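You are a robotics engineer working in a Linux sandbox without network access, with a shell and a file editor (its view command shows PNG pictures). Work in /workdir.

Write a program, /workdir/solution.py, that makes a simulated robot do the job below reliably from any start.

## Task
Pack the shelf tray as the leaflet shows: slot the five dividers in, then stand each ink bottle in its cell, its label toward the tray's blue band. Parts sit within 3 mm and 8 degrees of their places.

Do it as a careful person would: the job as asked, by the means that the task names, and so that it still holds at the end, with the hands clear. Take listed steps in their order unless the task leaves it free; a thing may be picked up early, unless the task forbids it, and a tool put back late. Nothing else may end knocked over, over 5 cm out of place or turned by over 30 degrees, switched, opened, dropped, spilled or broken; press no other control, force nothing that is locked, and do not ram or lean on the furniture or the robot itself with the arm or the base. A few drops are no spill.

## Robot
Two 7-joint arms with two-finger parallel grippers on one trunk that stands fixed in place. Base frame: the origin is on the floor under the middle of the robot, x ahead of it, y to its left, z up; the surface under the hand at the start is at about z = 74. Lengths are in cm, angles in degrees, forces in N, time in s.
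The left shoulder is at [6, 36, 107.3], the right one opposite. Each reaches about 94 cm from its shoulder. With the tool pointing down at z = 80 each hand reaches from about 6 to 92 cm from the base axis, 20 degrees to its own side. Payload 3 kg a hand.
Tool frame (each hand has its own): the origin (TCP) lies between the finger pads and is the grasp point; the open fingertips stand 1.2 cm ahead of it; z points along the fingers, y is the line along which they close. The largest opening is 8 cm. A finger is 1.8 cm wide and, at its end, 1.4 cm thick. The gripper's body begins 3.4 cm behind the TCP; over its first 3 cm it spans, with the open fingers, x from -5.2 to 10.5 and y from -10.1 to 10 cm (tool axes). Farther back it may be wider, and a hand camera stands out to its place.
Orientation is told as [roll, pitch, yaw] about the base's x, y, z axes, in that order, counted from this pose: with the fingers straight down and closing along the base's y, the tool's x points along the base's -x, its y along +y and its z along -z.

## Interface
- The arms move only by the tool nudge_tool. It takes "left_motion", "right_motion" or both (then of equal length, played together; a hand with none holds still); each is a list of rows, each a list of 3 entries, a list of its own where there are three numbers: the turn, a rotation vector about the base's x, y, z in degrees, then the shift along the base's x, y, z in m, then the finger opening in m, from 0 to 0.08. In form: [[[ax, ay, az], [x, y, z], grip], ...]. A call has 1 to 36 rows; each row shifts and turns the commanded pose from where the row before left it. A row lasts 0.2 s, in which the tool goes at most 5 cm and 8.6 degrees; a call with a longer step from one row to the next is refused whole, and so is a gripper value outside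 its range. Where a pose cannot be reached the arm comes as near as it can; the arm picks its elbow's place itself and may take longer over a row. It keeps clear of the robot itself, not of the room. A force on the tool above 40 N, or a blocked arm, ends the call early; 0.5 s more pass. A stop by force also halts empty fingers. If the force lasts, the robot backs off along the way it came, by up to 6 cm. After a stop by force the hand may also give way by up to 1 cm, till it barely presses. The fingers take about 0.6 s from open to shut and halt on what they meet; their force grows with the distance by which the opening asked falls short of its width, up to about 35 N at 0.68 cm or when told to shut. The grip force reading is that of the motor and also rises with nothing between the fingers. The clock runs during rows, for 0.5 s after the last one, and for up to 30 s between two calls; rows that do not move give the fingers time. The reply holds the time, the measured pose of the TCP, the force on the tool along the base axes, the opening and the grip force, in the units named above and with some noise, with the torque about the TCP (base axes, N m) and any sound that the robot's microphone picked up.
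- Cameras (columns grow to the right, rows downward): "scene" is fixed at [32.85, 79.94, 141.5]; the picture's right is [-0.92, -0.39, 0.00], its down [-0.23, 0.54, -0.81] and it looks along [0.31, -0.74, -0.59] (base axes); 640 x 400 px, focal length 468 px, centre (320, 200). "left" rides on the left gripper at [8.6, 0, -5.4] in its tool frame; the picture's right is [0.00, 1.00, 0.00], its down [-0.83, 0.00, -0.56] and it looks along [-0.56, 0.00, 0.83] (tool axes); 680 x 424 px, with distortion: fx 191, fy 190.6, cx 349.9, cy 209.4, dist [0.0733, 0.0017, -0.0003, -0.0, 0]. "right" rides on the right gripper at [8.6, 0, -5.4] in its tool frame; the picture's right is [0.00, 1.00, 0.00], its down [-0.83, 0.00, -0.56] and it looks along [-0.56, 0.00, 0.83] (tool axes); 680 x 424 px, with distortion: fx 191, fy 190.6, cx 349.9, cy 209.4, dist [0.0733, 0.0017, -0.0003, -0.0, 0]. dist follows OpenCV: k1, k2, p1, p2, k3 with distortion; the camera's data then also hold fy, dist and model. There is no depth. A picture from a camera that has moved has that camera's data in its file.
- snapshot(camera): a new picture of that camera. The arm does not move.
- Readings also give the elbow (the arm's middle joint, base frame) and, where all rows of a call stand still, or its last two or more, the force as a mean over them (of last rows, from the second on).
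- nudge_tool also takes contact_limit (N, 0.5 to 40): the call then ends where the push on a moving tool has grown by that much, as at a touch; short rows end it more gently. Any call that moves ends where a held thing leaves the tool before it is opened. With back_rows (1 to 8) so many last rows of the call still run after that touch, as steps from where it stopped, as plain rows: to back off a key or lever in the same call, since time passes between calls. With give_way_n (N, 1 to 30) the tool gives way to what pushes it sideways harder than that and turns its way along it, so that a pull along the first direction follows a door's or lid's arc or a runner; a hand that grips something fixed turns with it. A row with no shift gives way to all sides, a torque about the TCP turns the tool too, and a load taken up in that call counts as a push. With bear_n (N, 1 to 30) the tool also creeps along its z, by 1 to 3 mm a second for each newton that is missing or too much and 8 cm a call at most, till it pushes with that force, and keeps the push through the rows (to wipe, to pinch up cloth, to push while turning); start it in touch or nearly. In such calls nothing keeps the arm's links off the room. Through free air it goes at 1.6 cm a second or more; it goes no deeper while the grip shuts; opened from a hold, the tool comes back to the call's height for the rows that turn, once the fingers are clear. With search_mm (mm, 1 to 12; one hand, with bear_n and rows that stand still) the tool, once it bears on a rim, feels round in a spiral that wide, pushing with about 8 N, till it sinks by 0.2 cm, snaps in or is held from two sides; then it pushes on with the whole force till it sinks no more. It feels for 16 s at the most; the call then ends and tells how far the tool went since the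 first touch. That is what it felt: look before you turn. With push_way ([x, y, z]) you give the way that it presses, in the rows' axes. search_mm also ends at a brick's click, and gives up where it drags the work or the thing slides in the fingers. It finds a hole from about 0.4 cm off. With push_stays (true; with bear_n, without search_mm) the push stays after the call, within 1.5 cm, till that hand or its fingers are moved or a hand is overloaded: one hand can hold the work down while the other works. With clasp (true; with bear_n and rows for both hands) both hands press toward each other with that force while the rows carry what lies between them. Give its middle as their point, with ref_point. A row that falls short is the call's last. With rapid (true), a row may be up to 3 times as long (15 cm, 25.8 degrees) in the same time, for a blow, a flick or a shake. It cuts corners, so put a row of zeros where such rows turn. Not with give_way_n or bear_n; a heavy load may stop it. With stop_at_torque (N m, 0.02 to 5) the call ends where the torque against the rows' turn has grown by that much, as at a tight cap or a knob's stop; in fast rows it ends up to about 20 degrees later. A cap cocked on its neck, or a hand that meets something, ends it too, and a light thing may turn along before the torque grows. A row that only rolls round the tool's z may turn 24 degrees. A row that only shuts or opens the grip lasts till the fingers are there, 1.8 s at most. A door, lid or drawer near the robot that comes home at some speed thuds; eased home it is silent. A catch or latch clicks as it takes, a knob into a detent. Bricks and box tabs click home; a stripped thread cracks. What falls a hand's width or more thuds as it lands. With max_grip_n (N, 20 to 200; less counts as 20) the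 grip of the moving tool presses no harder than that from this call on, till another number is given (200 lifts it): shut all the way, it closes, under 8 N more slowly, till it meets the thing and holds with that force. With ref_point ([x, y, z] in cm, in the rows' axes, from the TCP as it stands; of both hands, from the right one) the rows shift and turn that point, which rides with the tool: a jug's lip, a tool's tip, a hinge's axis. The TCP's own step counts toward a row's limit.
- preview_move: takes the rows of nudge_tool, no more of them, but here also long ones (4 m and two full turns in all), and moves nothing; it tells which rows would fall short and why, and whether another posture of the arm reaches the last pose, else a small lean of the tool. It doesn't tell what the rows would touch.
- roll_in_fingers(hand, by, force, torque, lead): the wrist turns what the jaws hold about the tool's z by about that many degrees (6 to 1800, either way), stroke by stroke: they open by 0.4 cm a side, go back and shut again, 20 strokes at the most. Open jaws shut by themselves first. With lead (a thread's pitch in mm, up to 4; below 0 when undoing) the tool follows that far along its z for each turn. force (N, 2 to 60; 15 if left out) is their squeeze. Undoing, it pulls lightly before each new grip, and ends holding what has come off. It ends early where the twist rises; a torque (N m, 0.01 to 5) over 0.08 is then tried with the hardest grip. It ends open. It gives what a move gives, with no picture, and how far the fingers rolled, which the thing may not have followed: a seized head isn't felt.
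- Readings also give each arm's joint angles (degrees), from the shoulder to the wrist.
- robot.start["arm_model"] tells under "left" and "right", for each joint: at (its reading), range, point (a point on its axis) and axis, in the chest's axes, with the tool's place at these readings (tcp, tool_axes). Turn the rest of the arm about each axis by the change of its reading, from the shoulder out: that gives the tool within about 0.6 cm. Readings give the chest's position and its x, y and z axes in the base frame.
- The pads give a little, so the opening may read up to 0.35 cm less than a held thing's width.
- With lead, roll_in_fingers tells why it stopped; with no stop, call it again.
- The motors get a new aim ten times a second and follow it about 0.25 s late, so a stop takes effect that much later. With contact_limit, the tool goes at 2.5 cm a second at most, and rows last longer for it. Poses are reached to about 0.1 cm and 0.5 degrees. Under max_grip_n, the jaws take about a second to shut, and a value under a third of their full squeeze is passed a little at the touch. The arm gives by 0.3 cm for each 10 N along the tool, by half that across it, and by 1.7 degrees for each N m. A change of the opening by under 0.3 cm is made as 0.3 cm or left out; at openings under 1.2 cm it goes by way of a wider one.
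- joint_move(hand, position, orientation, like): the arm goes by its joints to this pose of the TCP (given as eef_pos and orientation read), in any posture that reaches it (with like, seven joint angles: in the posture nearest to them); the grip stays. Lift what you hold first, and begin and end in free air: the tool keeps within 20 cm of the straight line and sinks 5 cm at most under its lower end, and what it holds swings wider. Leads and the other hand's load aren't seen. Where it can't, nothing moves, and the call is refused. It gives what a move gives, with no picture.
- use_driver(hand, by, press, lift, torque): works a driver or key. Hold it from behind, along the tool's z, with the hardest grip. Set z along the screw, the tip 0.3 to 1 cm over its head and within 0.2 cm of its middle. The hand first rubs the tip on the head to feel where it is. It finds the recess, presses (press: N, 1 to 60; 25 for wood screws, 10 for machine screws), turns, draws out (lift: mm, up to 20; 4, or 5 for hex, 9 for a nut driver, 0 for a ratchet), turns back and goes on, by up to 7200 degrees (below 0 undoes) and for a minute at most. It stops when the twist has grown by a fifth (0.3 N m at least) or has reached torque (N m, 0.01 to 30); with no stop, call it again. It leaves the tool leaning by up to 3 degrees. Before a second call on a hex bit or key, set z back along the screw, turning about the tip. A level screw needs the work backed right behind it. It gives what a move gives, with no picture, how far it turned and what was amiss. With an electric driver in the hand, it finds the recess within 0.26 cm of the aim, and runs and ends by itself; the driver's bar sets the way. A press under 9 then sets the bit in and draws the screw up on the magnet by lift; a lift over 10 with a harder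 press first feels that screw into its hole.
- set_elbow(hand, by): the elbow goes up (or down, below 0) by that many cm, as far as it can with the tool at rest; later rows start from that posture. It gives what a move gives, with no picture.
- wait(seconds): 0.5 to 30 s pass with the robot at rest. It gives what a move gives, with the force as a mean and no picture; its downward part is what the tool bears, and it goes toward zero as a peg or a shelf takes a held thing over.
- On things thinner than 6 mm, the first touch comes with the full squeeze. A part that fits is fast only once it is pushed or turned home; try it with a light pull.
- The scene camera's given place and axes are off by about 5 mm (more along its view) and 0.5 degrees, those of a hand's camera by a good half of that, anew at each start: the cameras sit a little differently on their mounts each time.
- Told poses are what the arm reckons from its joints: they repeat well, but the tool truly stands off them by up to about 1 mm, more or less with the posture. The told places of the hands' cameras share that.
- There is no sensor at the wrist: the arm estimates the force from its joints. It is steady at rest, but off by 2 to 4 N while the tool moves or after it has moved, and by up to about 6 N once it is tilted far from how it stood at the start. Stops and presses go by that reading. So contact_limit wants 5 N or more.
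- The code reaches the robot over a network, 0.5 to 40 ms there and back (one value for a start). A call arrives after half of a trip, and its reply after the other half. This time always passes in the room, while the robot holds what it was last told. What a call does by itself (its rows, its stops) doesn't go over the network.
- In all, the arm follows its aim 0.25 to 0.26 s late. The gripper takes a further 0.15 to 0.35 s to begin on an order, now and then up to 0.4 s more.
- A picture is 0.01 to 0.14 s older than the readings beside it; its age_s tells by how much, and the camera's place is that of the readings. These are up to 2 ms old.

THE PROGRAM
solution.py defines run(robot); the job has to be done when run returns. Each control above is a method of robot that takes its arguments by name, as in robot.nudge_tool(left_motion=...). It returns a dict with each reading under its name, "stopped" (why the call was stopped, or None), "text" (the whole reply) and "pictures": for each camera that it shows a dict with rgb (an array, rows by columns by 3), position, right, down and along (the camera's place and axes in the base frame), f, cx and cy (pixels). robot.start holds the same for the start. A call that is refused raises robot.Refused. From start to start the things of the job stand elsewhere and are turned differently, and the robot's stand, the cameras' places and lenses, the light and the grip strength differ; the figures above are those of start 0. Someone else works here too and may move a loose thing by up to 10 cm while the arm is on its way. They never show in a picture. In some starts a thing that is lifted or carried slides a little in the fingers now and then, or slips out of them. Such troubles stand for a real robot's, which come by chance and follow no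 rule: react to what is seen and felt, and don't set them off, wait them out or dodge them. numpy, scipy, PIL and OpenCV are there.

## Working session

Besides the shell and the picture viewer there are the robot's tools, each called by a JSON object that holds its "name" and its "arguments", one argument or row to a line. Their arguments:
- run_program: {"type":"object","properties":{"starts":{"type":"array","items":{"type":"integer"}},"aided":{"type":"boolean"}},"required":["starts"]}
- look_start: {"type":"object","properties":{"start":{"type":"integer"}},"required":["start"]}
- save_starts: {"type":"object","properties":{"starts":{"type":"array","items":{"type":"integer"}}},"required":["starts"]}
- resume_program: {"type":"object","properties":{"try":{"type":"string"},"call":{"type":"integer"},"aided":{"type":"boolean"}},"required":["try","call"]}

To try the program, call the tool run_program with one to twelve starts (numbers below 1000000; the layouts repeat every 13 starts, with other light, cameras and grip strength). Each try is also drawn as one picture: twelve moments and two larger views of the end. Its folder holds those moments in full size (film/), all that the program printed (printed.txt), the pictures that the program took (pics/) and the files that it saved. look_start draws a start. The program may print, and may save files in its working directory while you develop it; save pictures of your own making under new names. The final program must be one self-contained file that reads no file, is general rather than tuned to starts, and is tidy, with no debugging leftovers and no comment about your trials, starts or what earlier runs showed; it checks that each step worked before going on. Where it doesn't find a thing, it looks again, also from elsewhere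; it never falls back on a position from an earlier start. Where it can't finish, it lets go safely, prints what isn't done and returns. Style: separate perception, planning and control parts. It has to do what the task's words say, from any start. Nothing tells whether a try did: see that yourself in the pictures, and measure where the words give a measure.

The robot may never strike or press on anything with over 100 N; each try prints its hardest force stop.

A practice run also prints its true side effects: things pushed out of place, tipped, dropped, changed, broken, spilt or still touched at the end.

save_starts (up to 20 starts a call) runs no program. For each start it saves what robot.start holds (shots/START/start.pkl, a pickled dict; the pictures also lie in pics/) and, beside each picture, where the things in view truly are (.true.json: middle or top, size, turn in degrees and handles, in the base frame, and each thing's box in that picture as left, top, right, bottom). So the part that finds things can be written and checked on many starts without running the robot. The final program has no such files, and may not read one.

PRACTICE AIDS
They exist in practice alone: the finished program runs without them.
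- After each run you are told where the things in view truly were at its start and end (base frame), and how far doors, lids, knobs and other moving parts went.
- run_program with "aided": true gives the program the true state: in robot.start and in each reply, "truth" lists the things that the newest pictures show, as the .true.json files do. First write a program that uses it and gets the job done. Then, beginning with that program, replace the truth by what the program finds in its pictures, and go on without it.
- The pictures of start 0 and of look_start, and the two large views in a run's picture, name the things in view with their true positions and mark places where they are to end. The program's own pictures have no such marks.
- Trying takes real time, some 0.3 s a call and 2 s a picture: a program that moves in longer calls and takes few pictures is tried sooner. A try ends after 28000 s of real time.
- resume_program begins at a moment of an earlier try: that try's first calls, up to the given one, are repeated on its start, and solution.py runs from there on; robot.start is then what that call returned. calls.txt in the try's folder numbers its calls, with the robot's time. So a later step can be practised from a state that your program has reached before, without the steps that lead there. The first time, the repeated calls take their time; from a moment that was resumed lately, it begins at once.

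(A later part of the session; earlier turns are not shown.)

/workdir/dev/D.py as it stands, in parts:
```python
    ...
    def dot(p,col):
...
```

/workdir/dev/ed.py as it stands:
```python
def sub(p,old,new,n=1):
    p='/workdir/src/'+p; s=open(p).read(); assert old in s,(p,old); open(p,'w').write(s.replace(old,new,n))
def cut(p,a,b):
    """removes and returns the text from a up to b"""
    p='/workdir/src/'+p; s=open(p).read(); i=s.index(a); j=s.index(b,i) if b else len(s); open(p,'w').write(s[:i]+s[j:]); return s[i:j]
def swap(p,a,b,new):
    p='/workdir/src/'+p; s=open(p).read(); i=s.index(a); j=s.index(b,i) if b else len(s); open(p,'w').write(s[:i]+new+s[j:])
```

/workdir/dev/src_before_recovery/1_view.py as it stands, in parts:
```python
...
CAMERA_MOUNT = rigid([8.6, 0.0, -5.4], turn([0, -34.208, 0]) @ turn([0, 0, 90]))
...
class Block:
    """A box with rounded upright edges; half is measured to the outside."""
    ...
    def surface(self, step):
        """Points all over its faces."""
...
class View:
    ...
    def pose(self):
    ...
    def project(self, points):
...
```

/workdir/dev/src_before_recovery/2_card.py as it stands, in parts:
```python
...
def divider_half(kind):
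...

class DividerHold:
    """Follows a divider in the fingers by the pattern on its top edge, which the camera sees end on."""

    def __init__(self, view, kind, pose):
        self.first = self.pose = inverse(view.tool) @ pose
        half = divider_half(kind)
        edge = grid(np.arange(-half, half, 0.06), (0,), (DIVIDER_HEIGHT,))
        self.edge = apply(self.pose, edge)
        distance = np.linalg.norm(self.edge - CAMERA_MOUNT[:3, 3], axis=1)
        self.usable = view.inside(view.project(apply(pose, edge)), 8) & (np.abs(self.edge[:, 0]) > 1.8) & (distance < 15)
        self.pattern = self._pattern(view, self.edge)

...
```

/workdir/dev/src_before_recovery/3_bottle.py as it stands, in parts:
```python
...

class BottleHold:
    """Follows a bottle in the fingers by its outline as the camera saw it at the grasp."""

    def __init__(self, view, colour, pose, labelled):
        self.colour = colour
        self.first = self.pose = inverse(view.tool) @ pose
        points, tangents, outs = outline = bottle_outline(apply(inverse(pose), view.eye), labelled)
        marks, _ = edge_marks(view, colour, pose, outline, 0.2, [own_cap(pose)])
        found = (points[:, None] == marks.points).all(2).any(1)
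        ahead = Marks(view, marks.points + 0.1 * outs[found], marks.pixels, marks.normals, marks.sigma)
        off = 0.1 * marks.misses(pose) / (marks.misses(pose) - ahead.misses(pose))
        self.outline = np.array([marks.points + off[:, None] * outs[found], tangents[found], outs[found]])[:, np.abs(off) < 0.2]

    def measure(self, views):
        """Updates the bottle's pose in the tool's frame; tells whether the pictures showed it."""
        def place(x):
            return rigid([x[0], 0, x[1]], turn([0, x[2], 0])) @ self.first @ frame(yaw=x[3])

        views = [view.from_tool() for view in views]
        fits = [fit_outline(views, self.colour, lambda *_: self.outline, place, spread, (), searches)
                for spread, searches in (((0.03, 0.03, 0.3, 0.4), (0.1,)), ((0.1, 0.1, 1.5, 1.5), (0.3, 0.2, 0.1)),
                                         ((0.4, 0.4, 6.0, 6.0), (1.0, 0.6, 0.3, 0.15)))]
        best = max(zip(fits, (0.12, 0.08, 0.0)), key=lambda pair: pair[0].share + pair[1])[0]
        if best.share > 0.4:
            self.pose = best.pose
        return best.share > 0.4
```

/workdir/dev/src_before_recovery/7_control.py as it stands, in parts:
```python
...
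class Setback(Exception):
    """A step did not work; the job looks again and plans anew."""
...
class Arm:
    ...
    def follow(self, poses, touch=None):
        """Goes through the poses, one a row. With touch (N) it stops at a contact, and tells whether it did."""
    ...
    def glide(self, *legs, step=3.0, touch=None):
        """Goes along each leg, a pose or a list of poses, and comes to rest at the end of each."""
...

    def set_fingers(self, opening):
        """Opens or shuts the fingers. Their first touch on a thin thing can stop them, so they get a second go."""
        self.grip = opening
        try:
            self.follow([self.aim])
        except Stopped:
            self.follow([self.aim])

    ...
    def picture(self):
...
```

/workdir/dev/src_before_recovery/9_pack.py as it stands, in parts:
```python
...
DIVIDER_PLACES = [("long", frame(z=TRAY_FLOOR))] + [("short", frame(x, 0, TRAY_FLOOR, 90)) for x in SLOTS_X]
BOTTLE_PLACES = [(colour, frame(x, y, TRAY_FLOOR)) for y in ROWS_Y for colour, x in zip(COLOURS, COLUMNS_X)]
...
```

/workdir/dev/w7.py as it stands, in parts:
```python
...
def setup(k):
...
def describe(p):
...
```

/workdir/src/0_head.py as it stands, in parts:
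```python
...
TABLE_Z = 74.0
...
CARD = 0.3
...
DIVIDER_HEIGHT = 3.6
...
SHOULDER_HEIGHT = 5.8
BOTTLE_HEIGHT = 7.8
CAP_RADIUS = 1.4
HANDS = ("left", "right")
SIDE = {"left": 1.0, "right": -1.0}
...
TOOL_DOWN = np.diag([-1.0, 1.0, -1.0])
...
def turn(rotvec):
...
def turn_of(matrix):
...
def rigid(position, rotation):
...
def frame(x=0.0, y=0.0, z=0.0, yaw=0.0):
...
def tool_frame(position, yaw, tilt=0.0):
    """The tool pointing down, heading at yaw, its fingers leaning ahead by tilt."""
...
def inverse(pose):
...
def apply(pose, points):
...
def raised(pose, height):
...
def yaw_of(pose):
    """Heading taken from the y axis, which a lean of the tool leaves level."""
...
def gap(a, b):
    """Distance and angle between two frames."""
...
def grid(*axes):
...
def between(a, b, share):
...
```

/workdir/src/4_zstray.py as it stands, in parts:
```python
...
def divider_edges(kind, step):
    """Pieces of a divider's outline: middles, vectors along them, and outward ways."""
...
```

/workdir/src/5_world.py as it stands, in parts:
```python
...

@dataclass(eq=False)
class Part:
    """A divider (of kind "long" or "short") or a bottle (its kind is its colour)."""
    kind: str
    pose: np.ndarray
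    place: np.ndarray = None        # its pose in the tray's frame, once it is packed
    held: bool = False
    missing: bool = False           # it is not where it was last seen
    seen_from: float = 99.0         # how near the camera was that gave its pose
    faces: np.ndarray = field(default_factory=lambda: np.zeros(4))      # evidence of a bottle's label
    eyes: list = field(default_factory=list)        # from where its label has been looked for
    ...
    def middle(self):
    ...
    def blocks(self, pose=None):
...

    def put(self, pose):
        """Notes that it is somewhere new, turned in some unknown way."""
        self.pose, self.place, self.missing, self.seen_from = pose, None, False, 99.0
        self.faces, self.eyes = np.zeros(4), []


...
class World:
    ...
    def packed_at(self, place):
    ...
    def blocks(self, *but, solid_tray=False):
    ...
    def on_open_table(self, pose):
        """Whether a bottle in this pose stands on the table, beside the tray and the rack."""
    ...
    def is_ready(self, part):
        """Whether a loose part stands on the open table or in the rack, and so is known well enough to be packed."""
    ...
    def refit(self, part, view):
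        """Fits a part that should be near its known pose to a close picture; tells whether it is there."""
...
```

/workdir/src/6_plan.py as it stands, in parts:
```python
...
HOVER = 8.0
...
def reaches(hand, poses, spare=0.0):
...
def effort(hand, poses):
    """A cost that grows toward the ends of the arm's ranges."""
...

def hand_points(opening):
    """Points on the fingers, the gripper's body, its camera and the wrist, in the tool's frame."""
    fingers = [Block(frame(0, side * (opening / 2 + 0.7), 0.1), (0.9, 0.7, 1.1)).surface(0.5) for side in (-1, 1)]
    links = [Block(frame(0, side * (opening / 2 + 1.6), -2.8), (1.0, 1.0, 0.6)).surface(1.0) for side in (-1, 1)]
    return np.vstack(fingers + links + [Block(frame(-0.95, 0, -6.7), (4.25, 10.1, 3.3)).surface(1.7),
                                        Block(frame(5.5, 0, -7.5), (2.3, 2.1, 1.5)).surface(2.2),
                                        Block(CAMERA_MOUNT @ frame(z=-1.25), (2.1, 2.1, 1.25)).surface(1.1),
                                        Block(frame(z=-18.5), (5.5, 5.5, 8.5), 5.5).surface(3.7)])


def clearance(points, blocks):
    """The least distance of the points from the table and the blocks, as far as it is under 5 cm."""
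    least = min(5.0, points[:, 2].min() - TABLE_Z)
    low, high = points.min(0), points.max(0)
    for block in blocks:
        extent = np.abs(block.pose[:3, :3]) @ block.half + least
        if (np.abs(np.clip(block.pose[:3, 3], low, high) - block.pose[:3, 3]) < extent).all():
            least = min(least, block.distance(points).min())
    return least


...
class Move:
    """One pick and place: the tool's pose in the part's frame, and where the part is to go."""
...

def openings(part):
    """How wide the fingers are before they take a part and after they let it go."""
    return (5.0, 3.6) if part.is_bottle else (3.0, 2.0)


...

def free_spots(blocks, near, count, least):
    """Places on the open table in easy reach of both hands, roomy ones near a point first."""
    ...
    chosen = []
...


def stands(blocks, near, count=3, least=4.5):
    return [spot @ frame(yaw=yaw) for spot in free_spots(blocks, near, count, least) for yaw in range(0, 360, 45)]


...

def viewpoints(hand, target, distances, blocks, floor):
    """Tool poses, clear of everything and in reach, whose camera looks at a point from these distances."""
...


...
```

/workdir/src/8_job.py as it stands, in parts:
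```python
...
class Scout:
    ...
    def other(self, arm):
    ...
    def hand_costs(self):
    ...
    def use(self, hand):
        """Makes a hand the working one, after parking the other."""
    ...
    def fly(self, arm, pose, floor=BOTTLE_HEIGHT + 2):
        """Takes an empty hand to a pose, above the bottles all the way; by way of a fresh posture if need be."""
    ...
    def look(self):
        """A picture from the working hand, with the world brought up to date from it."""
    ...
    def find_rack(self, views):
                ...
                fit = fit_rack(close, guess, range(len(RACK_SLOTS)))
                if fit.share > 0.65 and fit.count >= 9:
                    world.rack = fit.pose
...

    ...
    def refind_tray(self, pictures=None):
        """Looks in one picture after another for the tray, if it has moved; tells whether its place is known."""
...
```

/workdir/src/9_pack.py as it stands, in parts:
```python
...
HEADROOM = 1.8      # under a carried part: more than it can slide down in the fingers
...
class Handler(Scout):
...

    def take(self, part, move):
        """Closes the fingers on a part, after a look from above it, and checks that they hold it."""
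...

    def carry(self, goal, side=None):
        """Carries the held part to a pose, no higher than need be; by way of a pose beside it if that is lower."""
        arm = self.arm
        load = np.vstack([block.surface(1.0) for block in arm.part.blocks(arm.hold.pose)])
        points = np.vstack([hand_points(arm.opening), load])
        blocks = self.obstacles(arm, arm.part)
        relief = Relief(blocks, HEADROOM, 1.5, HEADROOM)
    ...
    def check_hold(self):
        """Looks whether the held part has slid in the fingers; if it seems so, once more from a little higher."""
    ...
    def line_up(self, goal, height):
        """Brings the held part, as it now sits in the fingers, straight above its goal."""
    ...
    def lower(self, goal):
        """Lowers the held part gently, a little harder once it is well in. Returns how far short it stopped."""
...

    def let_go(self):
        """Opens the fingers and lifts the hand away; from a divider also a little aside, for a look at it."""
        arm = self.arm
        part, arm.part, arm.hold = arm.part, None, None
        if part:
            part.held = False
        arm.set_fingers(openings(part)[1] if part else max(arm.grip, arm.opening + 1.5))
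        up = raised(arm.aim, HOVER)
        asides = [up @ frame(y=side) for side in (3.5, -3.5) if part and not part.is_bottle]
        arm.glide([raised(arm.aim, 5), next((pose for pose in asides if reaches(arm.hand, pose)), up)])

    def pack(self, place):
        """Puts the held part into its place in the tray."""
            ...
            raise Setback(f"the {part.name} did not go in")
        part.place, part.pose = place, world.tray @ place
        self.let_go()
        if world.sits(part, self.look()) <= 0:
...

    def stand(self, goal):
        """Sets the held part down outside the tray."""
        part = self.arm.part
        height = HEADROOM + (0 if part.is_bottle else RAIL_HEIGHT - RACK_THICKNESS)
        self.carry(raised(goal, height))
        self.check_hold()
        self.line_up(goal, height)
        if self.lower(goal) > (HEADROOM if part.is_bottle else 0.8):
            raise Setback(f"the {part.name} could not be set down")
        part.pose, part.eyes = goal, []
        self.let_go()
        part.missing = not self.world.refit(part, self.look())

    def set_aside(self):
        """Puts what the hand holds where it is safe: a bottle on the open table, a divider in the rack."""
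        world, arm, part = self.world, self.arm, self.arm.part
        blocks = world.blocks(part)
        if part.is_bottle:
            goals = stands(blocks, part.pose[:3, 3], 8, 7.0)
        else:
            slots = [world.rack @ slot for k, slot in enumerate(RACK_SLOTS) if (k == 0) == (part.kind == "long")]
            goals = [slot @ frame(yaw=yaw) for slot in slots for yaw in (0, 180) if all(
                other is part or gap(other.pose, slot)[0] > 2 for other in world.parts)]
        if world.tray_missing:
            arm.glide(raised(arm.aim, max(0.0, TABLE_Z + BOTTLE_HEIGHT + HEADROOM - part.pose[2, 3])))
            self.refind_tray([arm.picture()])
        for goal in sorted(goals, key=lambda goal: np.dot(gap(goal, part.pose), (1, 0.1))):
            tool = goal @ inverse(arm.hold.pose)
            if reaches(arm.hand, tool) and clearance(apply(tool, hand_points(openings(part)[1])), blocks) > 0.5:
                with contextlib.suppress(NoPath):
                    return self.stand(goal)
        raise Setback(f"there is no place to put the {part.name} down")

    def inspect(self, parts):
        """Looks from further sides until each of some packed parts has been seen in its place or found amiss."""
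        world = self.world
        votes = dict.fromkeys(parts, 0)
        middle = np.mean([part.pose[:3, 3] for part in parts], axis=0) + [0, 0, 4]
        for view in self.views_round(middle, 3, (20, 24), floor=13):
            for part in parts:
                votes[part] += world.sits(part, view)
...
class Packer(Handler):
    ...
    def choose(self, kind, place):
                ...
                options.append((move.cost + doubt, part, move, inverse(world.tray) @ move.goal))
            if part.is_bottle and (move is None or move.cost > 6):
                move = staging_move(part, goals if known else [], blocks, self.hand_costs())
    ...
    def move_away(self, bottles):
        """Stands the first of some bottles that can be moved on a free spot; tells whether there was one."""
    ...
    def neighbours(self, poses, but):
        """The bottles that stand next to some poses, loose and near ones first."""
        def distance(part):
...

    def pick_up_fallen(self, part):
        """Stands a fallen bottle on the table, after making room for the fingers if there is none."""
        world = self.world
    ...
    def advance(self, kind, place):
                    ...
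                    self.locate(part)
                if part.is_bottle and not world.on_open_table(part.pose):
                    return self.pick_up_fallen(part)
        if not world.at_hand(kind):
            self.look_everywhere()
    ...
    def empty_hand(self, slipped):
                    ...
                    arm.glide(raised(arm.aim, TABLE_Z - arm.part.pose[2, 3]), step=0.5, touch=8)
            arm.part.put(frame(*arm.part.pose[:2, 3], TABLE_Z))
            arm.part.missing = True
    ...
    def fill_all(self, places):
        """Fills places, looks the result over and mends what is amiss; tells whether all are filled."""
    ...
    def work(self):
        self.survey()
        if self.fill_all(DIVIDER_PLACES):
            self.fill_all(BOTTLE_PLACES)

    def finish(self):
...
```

```bash
cd /workdir/dev; python - <<'EOF'
from ed import *
sub('8_job.py','if fit.share > 0.65 and fit.count >= 9:','if fit.share > 0.65 and fit.count >= 16:')
swap('6_plan.py','def hand_points(opening):','def clearance(','''def hand_blocks(opening):
    """The fingers, their links, the gripper's body, its camera and the wrist, in the tool's frame."""
    fingers = [Block(frame(0, side * (opening / 2 + 0.7), 0.1), (0.9, 0.7, 1.1)) for side in (-1, 1)]
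    links = [Block(frame(0, side * (opening / 2 + 1.6), -2.8), (1.0, 1.0, 0.6)) for side in (-1, 1)]
    return fingers + links + [Block(frame(-0.95, 0, -6.7), (4.25, 10.1, 3.3)), Block(frame(5.5, 0, -7.5), (2.3, 2.1, 1.5)),
                              Block(CAMERA_MOUNT @ frame(z=-1.25), (2.1, 2.1, 1.25)), Block(frame(z=-18.5), (5.5, 5.5, 8.5), 5.5)]


def hand_points(opening):
    steps = (0.5, 0.5, 1.0, 1.0, 1.7, 2.2, 1.1, 3.7)
    return np.vstack([block.surface(step) for block, step in zip(hand_blocks(opening), steps)])


''')
swap('6_plan.py','def openings(part):','def free_spots(','''ROLLS = (0, 90, -90, 180)       # a divider rests on its foot, on one of its faces, or on its top edge


def resting(roll):
    """The pose of a divider that rests on the origin, rolled about its length."""
    height = CARD if roll % 180 else DIVIDER_HEIGHT
    return rigid([0, 0, height / 2], turn([roll, 0, 0])) @ frame(z=-DIVIDER_HEIGHT / 2)


def righted(pose, roll):
    """A divider's pose, then that pose rolled more and more toward a way of resting; none if it is far from that."""
    base = pose @ inverse(resting(roll))
    lean = np.degrees(np.arctan2(base[2, 1], base[2, 2]))
    if abs(lean) > (40 if roll % 180 else 70):
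        return []
    pivot = frame(y=-np.sign(lean) * DIVIDER_HEIGHT / 2) if roll % 180 else frame(z=DIVIDER_HEIGHT)
    return [base @ pivot @ rigid([0, 0, 0], turn([-share * np.clip(lean, -45, 45), 0, 0])) @ inverse(pivot) @ resting(roll)
            for share in ((0, 0.5, 1) if abs(lean) > 3 else (1,))]


def by_edges(part, grasp):
    """Whether a grasp takes a divider between its top edge and its foot, not by its faces."""
    return not part.is_bottle and abs(grasp[2, 1]) > 0.5


def openings(part, grasp):
    """How wide the fingers are before they take a part, and after they let it go."""
    return (5.0, 3.6) if part.is_bottle else (4.8, 4.8) if by_edges(part, grasp) else (3.0, 2.0)


def tip_depth(tilt):
    """How far the fingertips reach below the TCP."""
    return 1.2 * np.cos(np.radians(tilt)) + 0.9 * abs(np.sin(np.radians(tilt)))


def grasps(part, roll=None):
    """Tool poses in a part's frame, and what each costs.

    For a divider these are the grasps fit for packing it or, given a roll, all those from above as it rests so."""
    options = []
    if part.is_bottle:
        for tilt, yaw in grid(np.arange(-70, 71, 10), np.arange(0, 360, 15)):
            options.append((tool_frame([0, 0, SHOULDER_HEIGHT + tip_depth(tilt) + 0.35], yaw, tilt),
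                            0.07 * abs(tilt) + 0.3 * (yaw % 90 != 0)))
    else:
        alongs = (0, -5, 5) if part.kind == "long" else (-2.2, 2.2)
        if roll is not None:
            alongs += (-11.3, -9, 9, 11.3) if part.kind == "long" else (0, -3.9, 3.9, -4.7, 4.7)
        for tilt, yaw, along in grid(np.arange(-50, 51, 10), (0, 180), alongs):
            height = tip_depth(tilt) + 0.35 if roll in (90, -90) else DIVIDER_HEIGHT
            outward = -along * np.cos(np.radians(yaw))      # toward the camera's side
            end = min(divider_half(part.kind) - 1.8, 7)     # a hand there leaves room for the other one
            cost = 4 * abs(outward / end - 1) if roll else 0.1 * abs(along) - 0.05 * outward
            options.append((inverse(resting(roll or 0)) @ tool_frame([along, 0, height], yaw, tilt), cost + 0.08 * abs(tilt)))
    return np.array([grasp for grasp, _ in options]), np.array([cost for _, cost in options])


def best_move(part, starts, goals, blocks, hand_costs, ceiling=np.inf, roll=None):
    """The cheapest way to take a part from one of the starts to one of the goals in one hand, or None."""
    if not starts or not goals:
        return None
    poses, costs = grasps(part, roll)
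    hands = [hand_points(opening) for opening in openings(part, poses[0])]
    ends = [np.array([pose @ poses for pose in side]) for side in (starts, goals)]
    usable = [(end[..., 2, 2] < -0.25) & (np.abs(end[..., 2, 1]) < (0.25 if part.is_bottle else 0.6)) for end in ends]
    costs = costs + np.array([0.04 * gap(start, starts[0])[1] for start in starts])[:, None, None] * (roll is not None)

    @functools.cache
    def room(side, index, grasp):
        return clearance(apply(ends[side][index, grasp], hands[side]), blocks)

    options = []
    for hand, hand_cost in hand_costs.items():
        first, last = (np.where(reaches(hand, end) & fine, effort(hand, end), np.inf) for end, fine in zip(ends, usable))
        total = first[:, None] + last + costs + hand_cost
        options += [(total[i, j, k], hand, i, j, k) for i, j, k in np.argwhere(total < ceiling)]
    best, least = None, 0.25 if roll is None else 0.1
    for cost, hand, i, j, k in sorted(options):
        if cost < ceiling and room(0, i, k) > least and room(1, j, k) > least:
            cost += sum(1.5 * max(0.0, 1 - value) for value in (room(0, i, k), room(1, j, k)))
            if cost < ceiling:
                best, ceiling = Move(hand, poses[k], starts[i], goals[j], cost), cost
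    return best


''')
swap('6_plan.py','def stands(blocks','def viewpoints(','''def stands(part, blocks, count=3, least=4.5, roll=0):
    """Poses in which a part can rest on the open table near where it is."""
    spots = free_spots(blocks, part.middle, count if part.is_bottle else 2 * count, least)
    poses = [spot @ frame(yaw=yaw) for spot in spots for yaw in range(0, 360, 45)]
    if part.is_bottle:
        return poses
    line = grid(np.linspace(-1, 1, 15) * divider_half(part.kind), (0,), (0.3,))
    return [pose @ resting(roll) for pose in poses if min(block.distance(apply(pose, line)).min() for block in blocks) > 4]


def staging_move(part, goals, blocks, hand_costs, roll=0):
    """The cheapest move that puts a part on a free spot, from where one more takes it to a goal, if any is given."""
    best, ceiling = None, np.inf
    starts, roll = ([part.pose], None) if part.is_bottle else (righted(part.pose, roll), roll)
    spots = stands(part, blocks, roll=roll)
    if best_move(part, starts, spots, blocks, hand_costs, roll=roll) is None:
        return None
    if goals and best_move(part, spots, goals, blocks, hand_costs) is None:
        return None
    for stand in spots:
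        move = best_move(part, starts, [stand], blocks, hand_costs, ceiling, roll)
        if move is None:
            continue
        move.cost += np.dot(gap(part.pose, stand), (0.04, 0.003))
        if goals:
            onward = best_move(part, [stand], goals, blocks, {hand: 0.5 * (hand != move.hand) for hand in HANDS},
                               ceiling - move.cost)
            move.cost += onward.cost if onward else np.inf
        if move.cost < ceiling:
            best, ceiling = move, move.cost
    return best


def way_out(hand, tool):
    """The poses by which a hand leaves a divider in the air: straight back, then to its own side."""
    back = tool @ frame(z=-4.5)
    return [back, frame(y=24 * SIDE[hand]) @ back]


def hand_over_move(part, giver, held_by, blocks):
    """How the other hand takes a held divider by its top edge; the move's start is where the two meet. Or None."""
    taker, = set(HANDS) - {giver}
    poses, costs = grasps(part, 0)
    points, bodies = hand_points(4.8), hand_blocks(4.8)
    turns = Rotation.from_euler("xyz", grid(np.arange(0, 360, 15), np.arange(-30, 31, 15), np.arange(0, 360, 15)), degrees=True)

    def awkward(hand, tools):
        lean = np.linalg.norm(tools[..., :3, 2] - [0.15, -0.7 * SIDE[hand], -0.7], axis=-1)
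        return np.where(reaches(hand, tools, 2) & (lean < 0.9), effort(hand, tools) + 4 * lean ** 2, np.inf)

    def room(tool, other):
        return clearance(apply(tool, points), [Block(other @ body.pose, body.half, body.radius) for body in bodies])

    def clear_way(hand, tool, other, meeting):
        back, aside = way_out(hand, tool)
        way = [between(back, aside, share) for share in (0, 0.1, 0.2, 0.4, 0.7, 1)]
        return (clearance(apply(tool, points), blocks) > 2 and reaches(hand, np.array(way)).all() and all(
            room(pose, other) > 1.5 and clearance(apply(pose, points), blocks + part.blocks(meeting)) > 2 for pose in way))

    lifted = [raised(pose, TABLE_Z + 50) for pose in (held_by, *poses)]
    rooms = np.array([room(tool, lifted[0]) for tool in lifted[1:]])
    fit = (rooms > 1.5) & [clearance(apply(raised(pose, TABLE_Z), points), []) > 0.8 for pose in poses]
    poses, costs = poses[fit], (costs - 1.2 * np.minimum(rooms, 4))[fit]
    for height in (9, 13, 17, 21):
        for spot in free_spots(blocks, np.array([58, 0]), 2, 0):
            meetings = np.array([rigid(spot[:3, 3] + [0, 0, height], rotation) for rotation in turns.as_matrix()])
            total = awkward(giver, meetings @ held_by)[:, None] + awkward(taker, meetings[:, None] @ poses) + costs
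            for i, k in zip(*np.unravel_index(np.argsort(total, axis=None)[:12], total.shape)):
                giving, taking = meetings[i] @ held_by, meetings[i] @ poses[k]
                load = np.vstack([block.surface(1.0) for block in part.blocks(meetings[i])])
                if (np.isfinite(total[i, k]) and clearance(load, blocks) > 3
                        and clear_way(giver, giving, taking, meetings[i]) and clear_way(taker, taking, giving, meetings[i])):
                    return Move(taker, poses[k], meetings[i], None, total[i, k])
    return None


''')
EOF
cat > w8.py <<'EOF'
from w7 import *
P={**pickle.load(open('poses_a.pkl','rb')),**pickle.load(open('poses_b.pkl','rb'))}
def rpy(t): return Rotation.from_matrix(t[:3,:3]@TOOL_DOWN).as_euler('xyz',degrees=True).round(0)
for k in (eval(sys.argv[1]) if len(sys.argv)>1 else range(len(cases))):
    if k in (0,27): continue
    c,t,w,part,vs=setup(k); part.put(P[k]); t0=time.time()
    if w.is_ready(part): continue
    b=w.blocks(part); move=None
    for roll in ROLLS:
        move=staging_move(part,[],b,{'left':0,'right':0.6},roll)
        if move: break
    print(k,part.kind,describe(part.pose),'->',end=' ')
    if not move: print('NONE','rack',apply(inverse(w.rack),part.middle),'tray',apply(inverse(w.tray),part.middle)); continue
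    tool=move.start@move.grasp; t1=time.time()
    print(roll,move.hand[0],f'cost {move.cost:.1f} righted {gap(move.start,part.pose)[1]:.0f} x {move.grasp[0,3]:.1f} tool',rpy(tool),f'room {clearance(apply(tool,hand_points(openings(part,move.grasp)[0])),b):.2f} {t1-t0:.0f}s',end=' ')
    if roll:
        h=hand_over_move(part,move.hand,move.grasp,b)
        print('| HO',None if h is None else (h.start[:3,3].round(0),rpy(h.start@move.grasp),rpy(h.start@h.grasp),h.grasp[0,3].round(1),rpy(h.grasp)),f'{time.time()-t1:.0f}s',end='')
    print(flush=True)
EOF
python w8.py 2>&1 | sed 's/array//g; s/np.float64//g; s/  */ /g'
```

```text
1 short [58.87 8.67 78.06] yaw 7.1 tilt 2 pitch 0 -> 0 l cost 1.6 righted 2 x 0.0 tool [-0. -0. 7.] room 0.61 2s 
2 short [60.73 3.46 78.15] yaw 8.7 tilt 91 pitch -1 -> 90 l cost 2.1 righted 1 x -3.9 tool [-0. 1. 9.] room 1.32 2s | HO (([42., 22., 83.]), ([-45., -15., -30.]), ([43., 7., -9.]), (4.7), ([ 0., 30., 0.])) 0s
3 short [73.14 16.96 74.07] yaw 15.3 tilt 90 pitch -0 -> NONE rack [ 17.09 -11.67 0.07] tray [-10.91 15.25 0.07]
4 long [69.32 15.24 77.55] yaw 87.4 tilt 91 pitch -6 -> -90 r cost 4.4 righted 1 x -9.0 tool [-0. 6. 87.] room 1.57 1s | HO (([44., -2., 91.]), ([45., 15., 15.]), ([ 45., -15., -165.]), (9.0), ([ 0., 0., 180.])) 1s
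6 short [65.61 33.81 75.91] yaw -23.1 tilt 127 pitch -1 -> NONE rack [-3.86 -9.17 1.91] tray [ -2.4 -29.32 1.91]
11 short [65.04 18.25 74.48] yaw 3.4 tilt 105 pitch -0 -> 90 l cost 4.0 righted 15 x 3.9 tool [ -0. -0. -177.] room 0.21 4s | HO (([56., -4., 87.]), ([ 45., -15., -165.]), ([-43., 7., 174.]), (-4.7), ([ 0., 30., 180.])) 0s
12 short [86.42 33.56 74.07] yaw -6.0 tilt 89 pitch -0 -> 90 l cost 4.1 righted 1 x -3.9 tool [ 0. 0. -6.] room 0.25 2s | HO (([42., 4., 83.]), ([-45., -15., -30.]), ([43., 7., -9.]), (4.7), ([ 0., 30., 0.])) 0s
13 short [78.16 27.22 75.41] yaw -13.4 tilt 95 pitch -13 -> 90 l cost 4.1 righted 0 x -3.9 tool [ 5. 3. -14.] room 0.17 7s | HO (([42., 4., 87.]), ([-45., -7., -23.]), ([ 47., 14., -16.]), (4.7), ([ 0., 20., 0.])) 1s
14 short [70.86 4.94 77.97] yaw 0.7 tilt 1 pitch 0 -> 0 l cost 1.1 righted 1 x -2.2 tool [ 0. -0. 1.] room 1.15 1s 
16 short [54.57 11.94 78.18] yaw 5.7 tilt 90 pitch 1 -> 90 l cost 2.2 righted 0 x 3.9 tool [ 0. 1. -174.] room 0.96 2s | HO (([42., -8., 87.]), ([ 30., -30., -150.]), ([ -50., -13., -176.]), (-4.7), ([ 0., 30., 180.])) 1s
18 long [52.23 15.44 75.71] yaw -17.6 tilt 15 pitch -0 -> 0 l cost 1.5 righted 8 x 0.0 tool [ 8. 0. -18.] room 0.78 1s 
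19 short [43.97 14.2 77.82] yaw -112.2 tilt 34 pitch -25 -> 0 l cost 1.0 righted 0 x -4.7 tool [ -23. 25. -112.] room 1.04 1s 
20 short [64.6 37.31 75.94] yaw -24.9 tilt 124 pitch 1 -> NONE rack [-0.24 -9.4 1.94] tray [ 5.62 30.46 1.94]
23 short [59.38 20.53 74.06] yaw 11.1 tilt 91 pitch 0 -> NONE rack [ 16.69 -15.06 0.06] tray [-15.38 0.18 0.06]
24 short [61.05 0.43 78.01] yaw 7.1 tilt 2 pitch 1 -> 0 l cost 1.5 righted 2 x -2.2 tool [-0. -1. 7.] room 1.22 1s 
25 long [66.05 20.63 78.41] yaw -100.7 tilt 8 pitch 8 -> 0 l cost 1.2 righted 0 x 0.0 tool [ 0. -8. -101.] room 0.94 0s 
26 short [57.33 14.47 76.13] yaw 34.0 tilt 74 pitch -21 -> 90 l cost 3.3 righted 0 x -3.9 tool [-17. 21. 34.] room 0.17 4s | HO (([ 68., -14., 83.]), ([-30., -30., -30.]), ([ 50., -13., -4.]), (4.7), ([ 0., 30., 0.])) 0s
28 short [55.91 33.57 75.71] yaw -27.4 tilt 76 pitch 16 -> 90 l cost 3.7 righted 15 x -3.9 tool [ 0. -16. -27.] room 0.11 3s | HO (([ 68., -14., 83.]), ([-30., -30., -30.]), ([ 50., -13., -4.]), (4.7), ([ 0., 30., 0.])) 0s
```

```bash
cd /workdir/dev; python - <<'EOF'
from ed import *
sub('6_plan.py','''    for height in (9, 13, 17, 21):
        for spot in free_spots(blocks, np.array([58, 0]), 2, 0):
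            meetings = np.array([rigid(spot[:3, 3] + [0, 0, height], rotation) for rotation in turns.as_matrix()])
            total = awkward(giver, meetings @ held_by)[:, None] + awkward(taker, meetings[:, None] @ poses) + costs
            for i, k in zip(*np.unravel_index(np.argsort(total, axis=None)[:12], total.shape)):
                giving, taking = meetings[i] @ held_by, meetings[i] @ poses[k]
                load = np.vstack([block.surface(1.0) for block in part.blocks(meetings[i])])
                if (np.isfinite(total[i, k]) and clearance(load, blocks) > 3
                        and clear_way(giver, giving, taking, meetings[i]) and clear_way(taker, taking, giving, meetings[i])):
                    return Move(taker, poses[k], meetings[i], None, total[i, k])
    return None
''','''    for z, x, y in grid(TABLE_Z + np.array([9, 12, 15, 18, 22]), (56, 64), (0, -9, 9)):
        meetings = np.array([rigid([x, y, z], rotation) for rotation in turns.as_matrix()])
        total = awkward(giver, meetings @ held_by)[:, None] + awkward(taker, meetings[:, None] @ poses) + costs
        for i, k in zip(*np.unravel_index(np.argsort(total, axis=None)[:12], total.shape)):
            giving, taking = meetings[i] @ held_by, meetings[i] @ poses[k]
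            if (np.isfinite(total[i, k]) and clearance(part.surface(meetings[i]), blocks) > 3
                    and clear_way(giver, giving, taking, meetings[i]) and clear_way(taker, taking, giving, meetings[i])):
                return Move(taker, poses[k], meetings[i], None, total[i, k])
    return None


def drag_move(part, blocks, hand_costs):
    """The shortest drag of a lying divider, under the shut fingers, that gives one of its ends room; or None."""
    outline, end = divider_edges(part.kind, 0.8)[0], divider_half(part.kind) - 1.8
    heading = np.degrees(np.arctan2(part.pose[1, 0], part.pose[0, 0]))
    slope = np.tan(np.arccos(np.clip(abs(part.pose[2, 1]), 0.6, 1)))
    tools = [tool_frame(part.middle + [0, 0, tip_depth(0) + CARD + slope], heading + yaw) for yaw in (90, 270, 0, 180)]

    def room(pose, points):
        return min(block.distance(apply(pose, points)).min() for block in blocks)

    least = min(0.1, room(part.pose, outline) - 0.15)
    for length, angle in grid((3, 6, 9, 12, 15), np.arange(0, 360, 30)):
        way = np.array([frame(*step * frame(yaw=heading + angle)[:2, 0]) for step in range(length + 1)])
        if not any(room(way[-1] @ part.pose, grid((x,), (0,), (0, DIVIDER_HEIGHT))) > 2.6 for x in (-end, end)):
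            continue
        if any(room(shift @ part.pose, outline) < least for shift in way):
            continue
        for tool in tools:
            for hand in sorted(hand_costs, key=hand_costs.get):
                if (reaches(hand, way @ tool, 1).all()
                        and all(clearance(apply(pose, hand_points(0)), blocks) > 0.15 for pose in way @ tool)):
                    return Move(hand, inverse(part.pose) @ tool, part.pose, way[-1] @ part.pose, length)
    return None
''')
sub('6_plan.py','(4.8, 4.8) if by_edges','(4.6, 4.6) if by_edges')
sub('5_world.py','''    def put(self, pose):''','''    def surface(self, pose):
        return np.vstack([block.surface(1.0) for block in self.blocks(pose)])

    def put(self, pose):''')
sub('2_card.py','''class DividerHold:''','''@dataclass
class Hold:
    """A part's pose in the tool's frame, where the camera can't follow it."""
    pose: np.ndarray

    def measure(self, views):
        return True


class DividerHold(Hold):''')
sub('3_bottle.py','class BottleHold:','class BottleHold(Hold):')

swap('9_pack.py','    def take(self, part, move):','    def carry(self','''    def hover_over(self, part, move, opening):
        """Takes a hand above a part and looks whether it is still there. Returns the move's start as it is now."""
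        arm, expected = self.use(move.hand), part.pose
        arm.grip = opening
        part.failures += 1
        self.fly(arm, raised(move.start @ move.grasp, HOVER))
        there = self.world.refit(part, self.look())
        part.missing = not there
        shift, angle = gap(part.pose, expected)
        if not there or shift > 0.8 or angle > 7:
            raise Setback(f"the {part.name} is not where it was")
        part.missing = True
        return part.pose @ inverse(expected) @ move.start

    def take(self, part, move):
        """Closes the fingers on a part, after a look from above it, and checks that they hold it."""
        start = self.hover_over(part, move, openings(part, move.grasp)[0])
        arm, grasp, edgewise = self.arm, start @ move.grasp, by_edges(part, move.grasp)
        arm.glide([raised(grasp, 5), raised(grasp, 2.4)])
        if edgewise:
            arm.feel_down(3.1, press=0.08)
        else:
            arm.glide(grasp, step=0.5, touch=10)
        if arm.pose[2, 3] > grasp[2, 3] + 0.25:
            raise Setback(f"the hand met something on its way to the {part.name}")
        arm.set_fingers(0)
        if part.is_bottle:
            arm.hold = self.hold_of_bottle(part)
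        elif edgewise:
            arm.hold = Hold(inverse(arm.pose) @ start) if 2.6 < arm.opening < DIVIDER_HEIGHT + 0.2 else None
        elif self.world.is_ready(part):
            arm.hold = DividerHold(arm.picture(), part.kind, inverse(move.grasp)) if 0.1 < arm.opening < 2 * CARD else None
        else:
            arm.hold = Hold(inverse(move.grasp)) if 0.1 < arm.opening < 2.0 else None
        if arm.hold is None:
            raise Setback(f"the fingers did not get the {part.name}")
        arm.part = part
        part.held, part.place, part.missing = True, None, False

    def hold_of_bottle(self, part):
        """How a bottle sits in the fingers that have just shut on its cap; None if it doesn't."""
        view, before = self.arm.picture(), part.pose
        if abs(self.arm.opening - 2 * CAP_RADIUS + 0.1) > 0.3 or not self.world.refit(part, view):
            return None
        part.pose = part.pose @ frame(yaw=0.6 * np.clip(turn_of(inverse(part.pose) @ before)[2], -3, 3))
        return BottleHold(view, part.kind, part.pose, part.is_labelled)

''')
sub('9_pack.py','''        load = np.vstack([block.surface(1.0) for block in arm.part.blocks(arm.hold.pose)])
        points = np.vstack([hand_points(arm.opening), load])
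''','''        points = np.vstack([hand_points(arm.opening), arm.part.surface(arm.hold.pose)])
''')
sub('2_card.py','''        self.first = self.pose = inverse(view.tool) @ pose
        half = divider_half(kind)''','''        self.first = self.pose = pose
        half = divider_half(kind)''')
sub('2_card.py','view.project(apply(pose, edge)), 8)','view.project(apply(view.tool, self.edge)), 8)')
sub('7_control.py','''    def set_fingers(self, opening):''','''    def feel_down(self, depth, press):
        """Sinks slowly, by depth at most; after a touch it goes press further. Tells whether it touched."""
        touched = self.glide(raised(self.aim, -depth), step=0.2, touch=6)
        if touched:
            self.follow([raised(self.aim, -press)])
        return touched

    def set_fingers(self, opening):''')
swap('9_pack.py','    def let_go(self):','    def pack(self','''    def let_go(self):
        """Opens the fingers and lifts the hand away; from a packed divider also a little aside, for a look at it."""
        arm = self.arm
        part, hold, arm.part, arm.hold = arm.part, arm.hold, None, None
        if part:
            part.held = False
        arm.set_fingers(openings(part, inverse(hold.pose))[1] if part else max(arm.grip, arm.opening + 1.5))
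        up = raised(arm.aim, HOVER)
        asides = [up @ frame(y=side) for side in (3.5, -3.5) if part and not part.is_bottle and not part.is_loose]
        arm.glide([raised(arm.aim, 5), next((pose for pose in asides if reaches(arm.hand, pose)), up)])

''')
swap('9_pack.py','    def stand(self, goal):','    def inspect(self','''    def stand(self, goal):
        """Sets the held part down on the table. A divider is to be looked for again after that."""
        arm, part = self.arm, self.arm.part
        self.carry(raised(goal, HEADROOM))
        self.check_hold()
        self.line_up(raised(goal, 1), HEADROOM - 1)
        if not part.is_bottle:
            arm.feel_down(HEADROOM + 1.5, press=0.05)
        elif self.lower(goal) > HEADROOM:
            raise Setback(f"the {part.name} could not be set down")
        part.pose, part.eyes, part.failures = goal, [], 0
        self.let_go()
        part.missing = not (part.is_bottle and self.world.refit(part, self.look()))

    def set_aside(self):
        """Puts what the hand holds on the open table."""
        world, arm, part = self.world, self.arm, self.arm.part
        if world.tray_missing:
            arm.glide(raised(arm.aim, max(0.0, TABLE_Z + BOTTLE_HEIGHT + HEADROOM - part.pose[2, 3])))
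            self.refind_tray([arm.picture()])
        blocks, grasp = world.blocks(part), inverse(arm.hold.pose)
        roll = min(ROLLS, key=lambda roll: (resting(roll) @ grasp)[2, 2])
        points = hand_points(openings(part, grasp)[1])
        for goal in sorted(stands(part, blocks, 8, 6.0, roll), key=lambda goal: np.dot(gap(goal, part.pose), (1, 0.1))):
            if reaches(arm.hand, goal @ grasp) and clearance(apply(raised(goal @ grasp, 1), points), blocks) > 0.5:
                with contextlib.suppress(NoPath):
                    return self.stand(goal)
        raise Setback(f"there is no place to put the {part.name} down")

    def hand_over(self, move):
        """Passes the held divider to the other hand, in the air."""
        giver, taker, part = self.arm, self.arms[move.hand], self.arm.part
        self.carry(move.start)
        tool = part.pose @ move.grasp
        taker.grip = 4.0
        self.fly(taker, way_out(taker.hand, tool)[1])
        try:
            taker.glide(way_out(taker.hand, tool)[0], step=2.0)
            if taker.glide(tool, step=0.5, touch=8):
                raise Setback(f"the hand met something on its way to the {part.name}")
            taker.set_fingers(0)
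            if not 0.1 < taker.opening < 1.5:
                raise Setback(f"the {taker.hand} hand did not get the {part.name}")
            giver.part, giver.hold, taker.part, taker.hold = None, None, part, Hold(inverse(move.grasp))
            self.arm = taker
        finally:
            empty = self.other(self.arm)
            empty.set_fingers(4.8)
            empty.glide(*way_out(empty.hand, empty.aim), step=2.0)
            self.use(self.arm.hand)

    def drag(self, part, move):
        """Presses the shut fingers on a lying divider and drags it over the table."""
        start = self.hover_over(part, move, 0.0)
        arm = self.arm
        arm.glide(raised(start @ move.grasp, 1.0))
        if not arm.feel_down(2.2, press=0.25):
            raise Setback(f"the fingers did not meet the {part.name}")
        arm.glide(move.goal @ inverse(move.start) @ arm.aim, step=0.5, touch=20)
        arm.glide(raised(arm.aim, HOVER))
        part.pose = move.goal

''')
sub('9_pack.py','''            if part.is_bottle and (move is None or move.cost > 6):''','''            if move is None or (part.is_bottle and move.cost > 6):''')
sub('9_pack.py','''        part.place, part.pose = place, world.tray @ place
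''','''        part.place, part.pose, part.failures = place, world.tray @ place, 0
''')
sub('9_pack.py','''    def pick_up_fallen(self, part):
        """Stands a fallen bottle''','''    def pick_up_divider(self, part):
        """Stands a fallen divider on the table; from one hand to the other if it can't be taken by its top edge."""
        blocks = self.world.blocks(part)
        for roll in ROLLS:
            move = staging_move(part, [], blocks, self.hand_costs(), roll)
            if move:
                square = gap(move.start, part.pose)[1] < 12
                self.take(part, move)
                passing = roll and square and hand_over_move(part, move.hand, inverse(self.arm.hold.pose), blocks)
                if not passing:
                    return self.stand(move.goal)
                self.hand_over(passing)
                return self.set_aside()
        move = drag_move(part, blocks, self.hand_costs())
        if move:
            return self.drag(part, move)
        part.failures += 1
        if not self.move_away(self.neighbours([frame(*part.middle)], [])):
            raise Setback(f"the fingers can't get at the {part.name}")

    def pick_up_bottle(self, part):
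        """Stands a fallen bottle''')
sub('9_pack.py','''                if part.is_bottle and not world.on_open_table(part.pose):
                    return self.pick_up_fallen(part)
''','''                if part.is_loose and not world.is_ready(part):
                    return self.pick_up_bottle(part) if part.is_bottle else self.pick_up_divider(part)
        if world.packed_at(place):
            return None
''')
sub('9_pack.py','''            arm.part.put(frame(*arm.part.pose[:2, 3], TABLE_Z))''','''            arm.part.put(frame(*arm.part.middle[:2], TABLE_Z, yaw_of(arm.part.pose)))''')
sub('9_pack.py','''        if self.fill_all(DIVIDER_PLACES):
            self.fill_all(BOTTLE_PLACES)
''','''        for places in (DIVIDER_PLACES[:1], DIVIDER_PLACES, BOTTLE_PLACES):
            if not self.fill_all(places):
                return
''')
EOF
cd ..; ./mk.sh; python dev/lint.py; cd dev; sed -i "s/    if not move: print('NONE'.*/    if not move: m=drag_move(part,b,{'left':0,'right':0.6}); print('DRAG',m and (m.hand,apply(inverse(w.rack),apply(m.goal,[0,0,1.8])),m.cost),'rack',apply(inverse(w.rack),part.middle),f'{time.time()-t0:.0f}s'); continue/" w8.py; python w8.py "[2,3,4,6,11,13,20,23,26]" 2>&1 | sed 's/array//g; s/np.float64//g; s/  */ /g'
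```

```text
2574 solution.py
undefined {}
unused ['tilt_of']
attr? {'X', 'CENTRE', 'STEP', 'Y'}
2 short [60.73 3.46 78.15] yaw 8.7 tilt 91 pitch -1 -> 90 l cost 2.1 righted 1 x -3.9 tool [-0. 1. 9.] room 1.33 2s | HO (([56., 0., 86.]), ([-30., -30., -30.]), ([ 50., -13., -4.]), (4.7), ([ 0., 30., 0.])) 1s
3 short [73.14 16.96 74.07] yaw 15.3 tilt 90 pitch -0 -> DRAG None rack [ 17.09 -11.67 0.07] 1s
4 long [69.32 15.24 77.55] yaw 87.4 tilt 91 pitch -6 -> -90 r cost 4.4 righted 1 x -9.0 tool [-0. 6. 87.] room 1.59 1s | HO (([56., 9., 83.]), ([45., 0., 0.]), ([ 45., 0., 180.]), (9.0), ([ 0., 0., 180.])) 1s
6 short [65.61 33.81 75.91] yaw -23.1 tilt 127 pitch -1 -> DRAG ('left', ([ -3.89, -15.17, 1.91]), np.int64(6)) rack [-3.86 -9.17 1.91] 2s
11 short [65.04 18.25 74.48] yaw 3.4 tilt 105 pitch -0 -> 90 l cost 4.0 righted 15 x 3.9 tool [ -0. -0. -177.] room 0.21 4s | HO (([56., 0., 83.]), ([ 45., -15., -165.]), ([-43., 7., 174.]), (-4.7), ([ 0., 30., 180.])) 0s
13 short [78.16 27.22 75.41] yaw -13.4 tilt 95 pitch -13 -> 90 l cost 4.1 righted 0 x -3.9 tool [ 5. 3. -14.] room 0.16 6s | HO (([56., 0., 83.]), ([-50., -37., -21.]), ([38., -7., -9.]), (4.7), ([ 0., 30., 0.])) 0s
20 short [64.6 37.31 75.94] yaw -24.9 tilt 124 pitch 1 -> DRAG ('left', ([ -0.19, -15.4 , 1.94]), np.int64(6)) rack [-0.24 -9.4 1.94] 2s
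23 short [59.38 20.53 74.06] yaw 11.1 tilt 91 pitch 0 -> DRAG ('left', ([ 17.73, -12.25, 0.06]), np.int64(3)) rack [ 16.69 -15.06 0.06] 1s
26 short [57.33 14.47 76.13] yaw 34.0 tilt 74 pitch -21 -> 90 l cost 3.4 righted 0 x -3.9 tool [-17. 21. 34.] room 0.14 4s | HO (([56., 9., 83.]), ([-45., -15., -15.]), ([43., 7., 6.]), (4.7), ([ 0., 30., 0.])) 0s
```

```bash
cd /workdir; ls; ls dev; wc -l src/*.py solution.py; cat mk.sh
```

```text
dev
lay.py
mk.sh
pics
runs
shots
solution.py
src
start0
v
D.py
P.py
a.log
aided1.py
b.log
base.py
baseline1.py
cal.pkl
cases.pkl
drop.py
e1.py
e2.py
ed.py
ev.py
found.pkl
g1.py
g2.py
g3.py
geo.py
lint.py
logs.py
old_stray.py
pl.sh
poses_a.pkl
poses_b.pkl
reach.py
score.py
src_before_recovery
t1.py
t10.py
t11.py
t12.py
t13.py
t14.py
t15.py
t2.py
t3.py
t4.py
t5.py
t6.py
t7.py
t8.py
t9.py
tail.py
u1.py
u2.py
u3.py
u4.py
u5.py
u6.py
u7.py
w1.py
w2.py
w3.py
w4.py
w5.py
w6.py
w7.py
w8.py
x1.py
x2.py
x3.py
x4.py
   125 src/0_head.py
   192 src/1_view.py
   157 src/2_card.py
   197 src/3_bottle.py
   138 src/4_table.py
   245 src/4_zstray.py
   311 src/5_world.py
   389 src/6_plan.py
   119 src/7_control.py
   265 src/8_job.py
   436 src/9_pack.py
  2574 solution.py
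  5148 total
#!/bin/bash
cd /workdir; cat src/[0-9]*.py "$@" > solution.py; python -c "import ast;ast.parse(open('solution.py').read())"; wc -l solution.py
```

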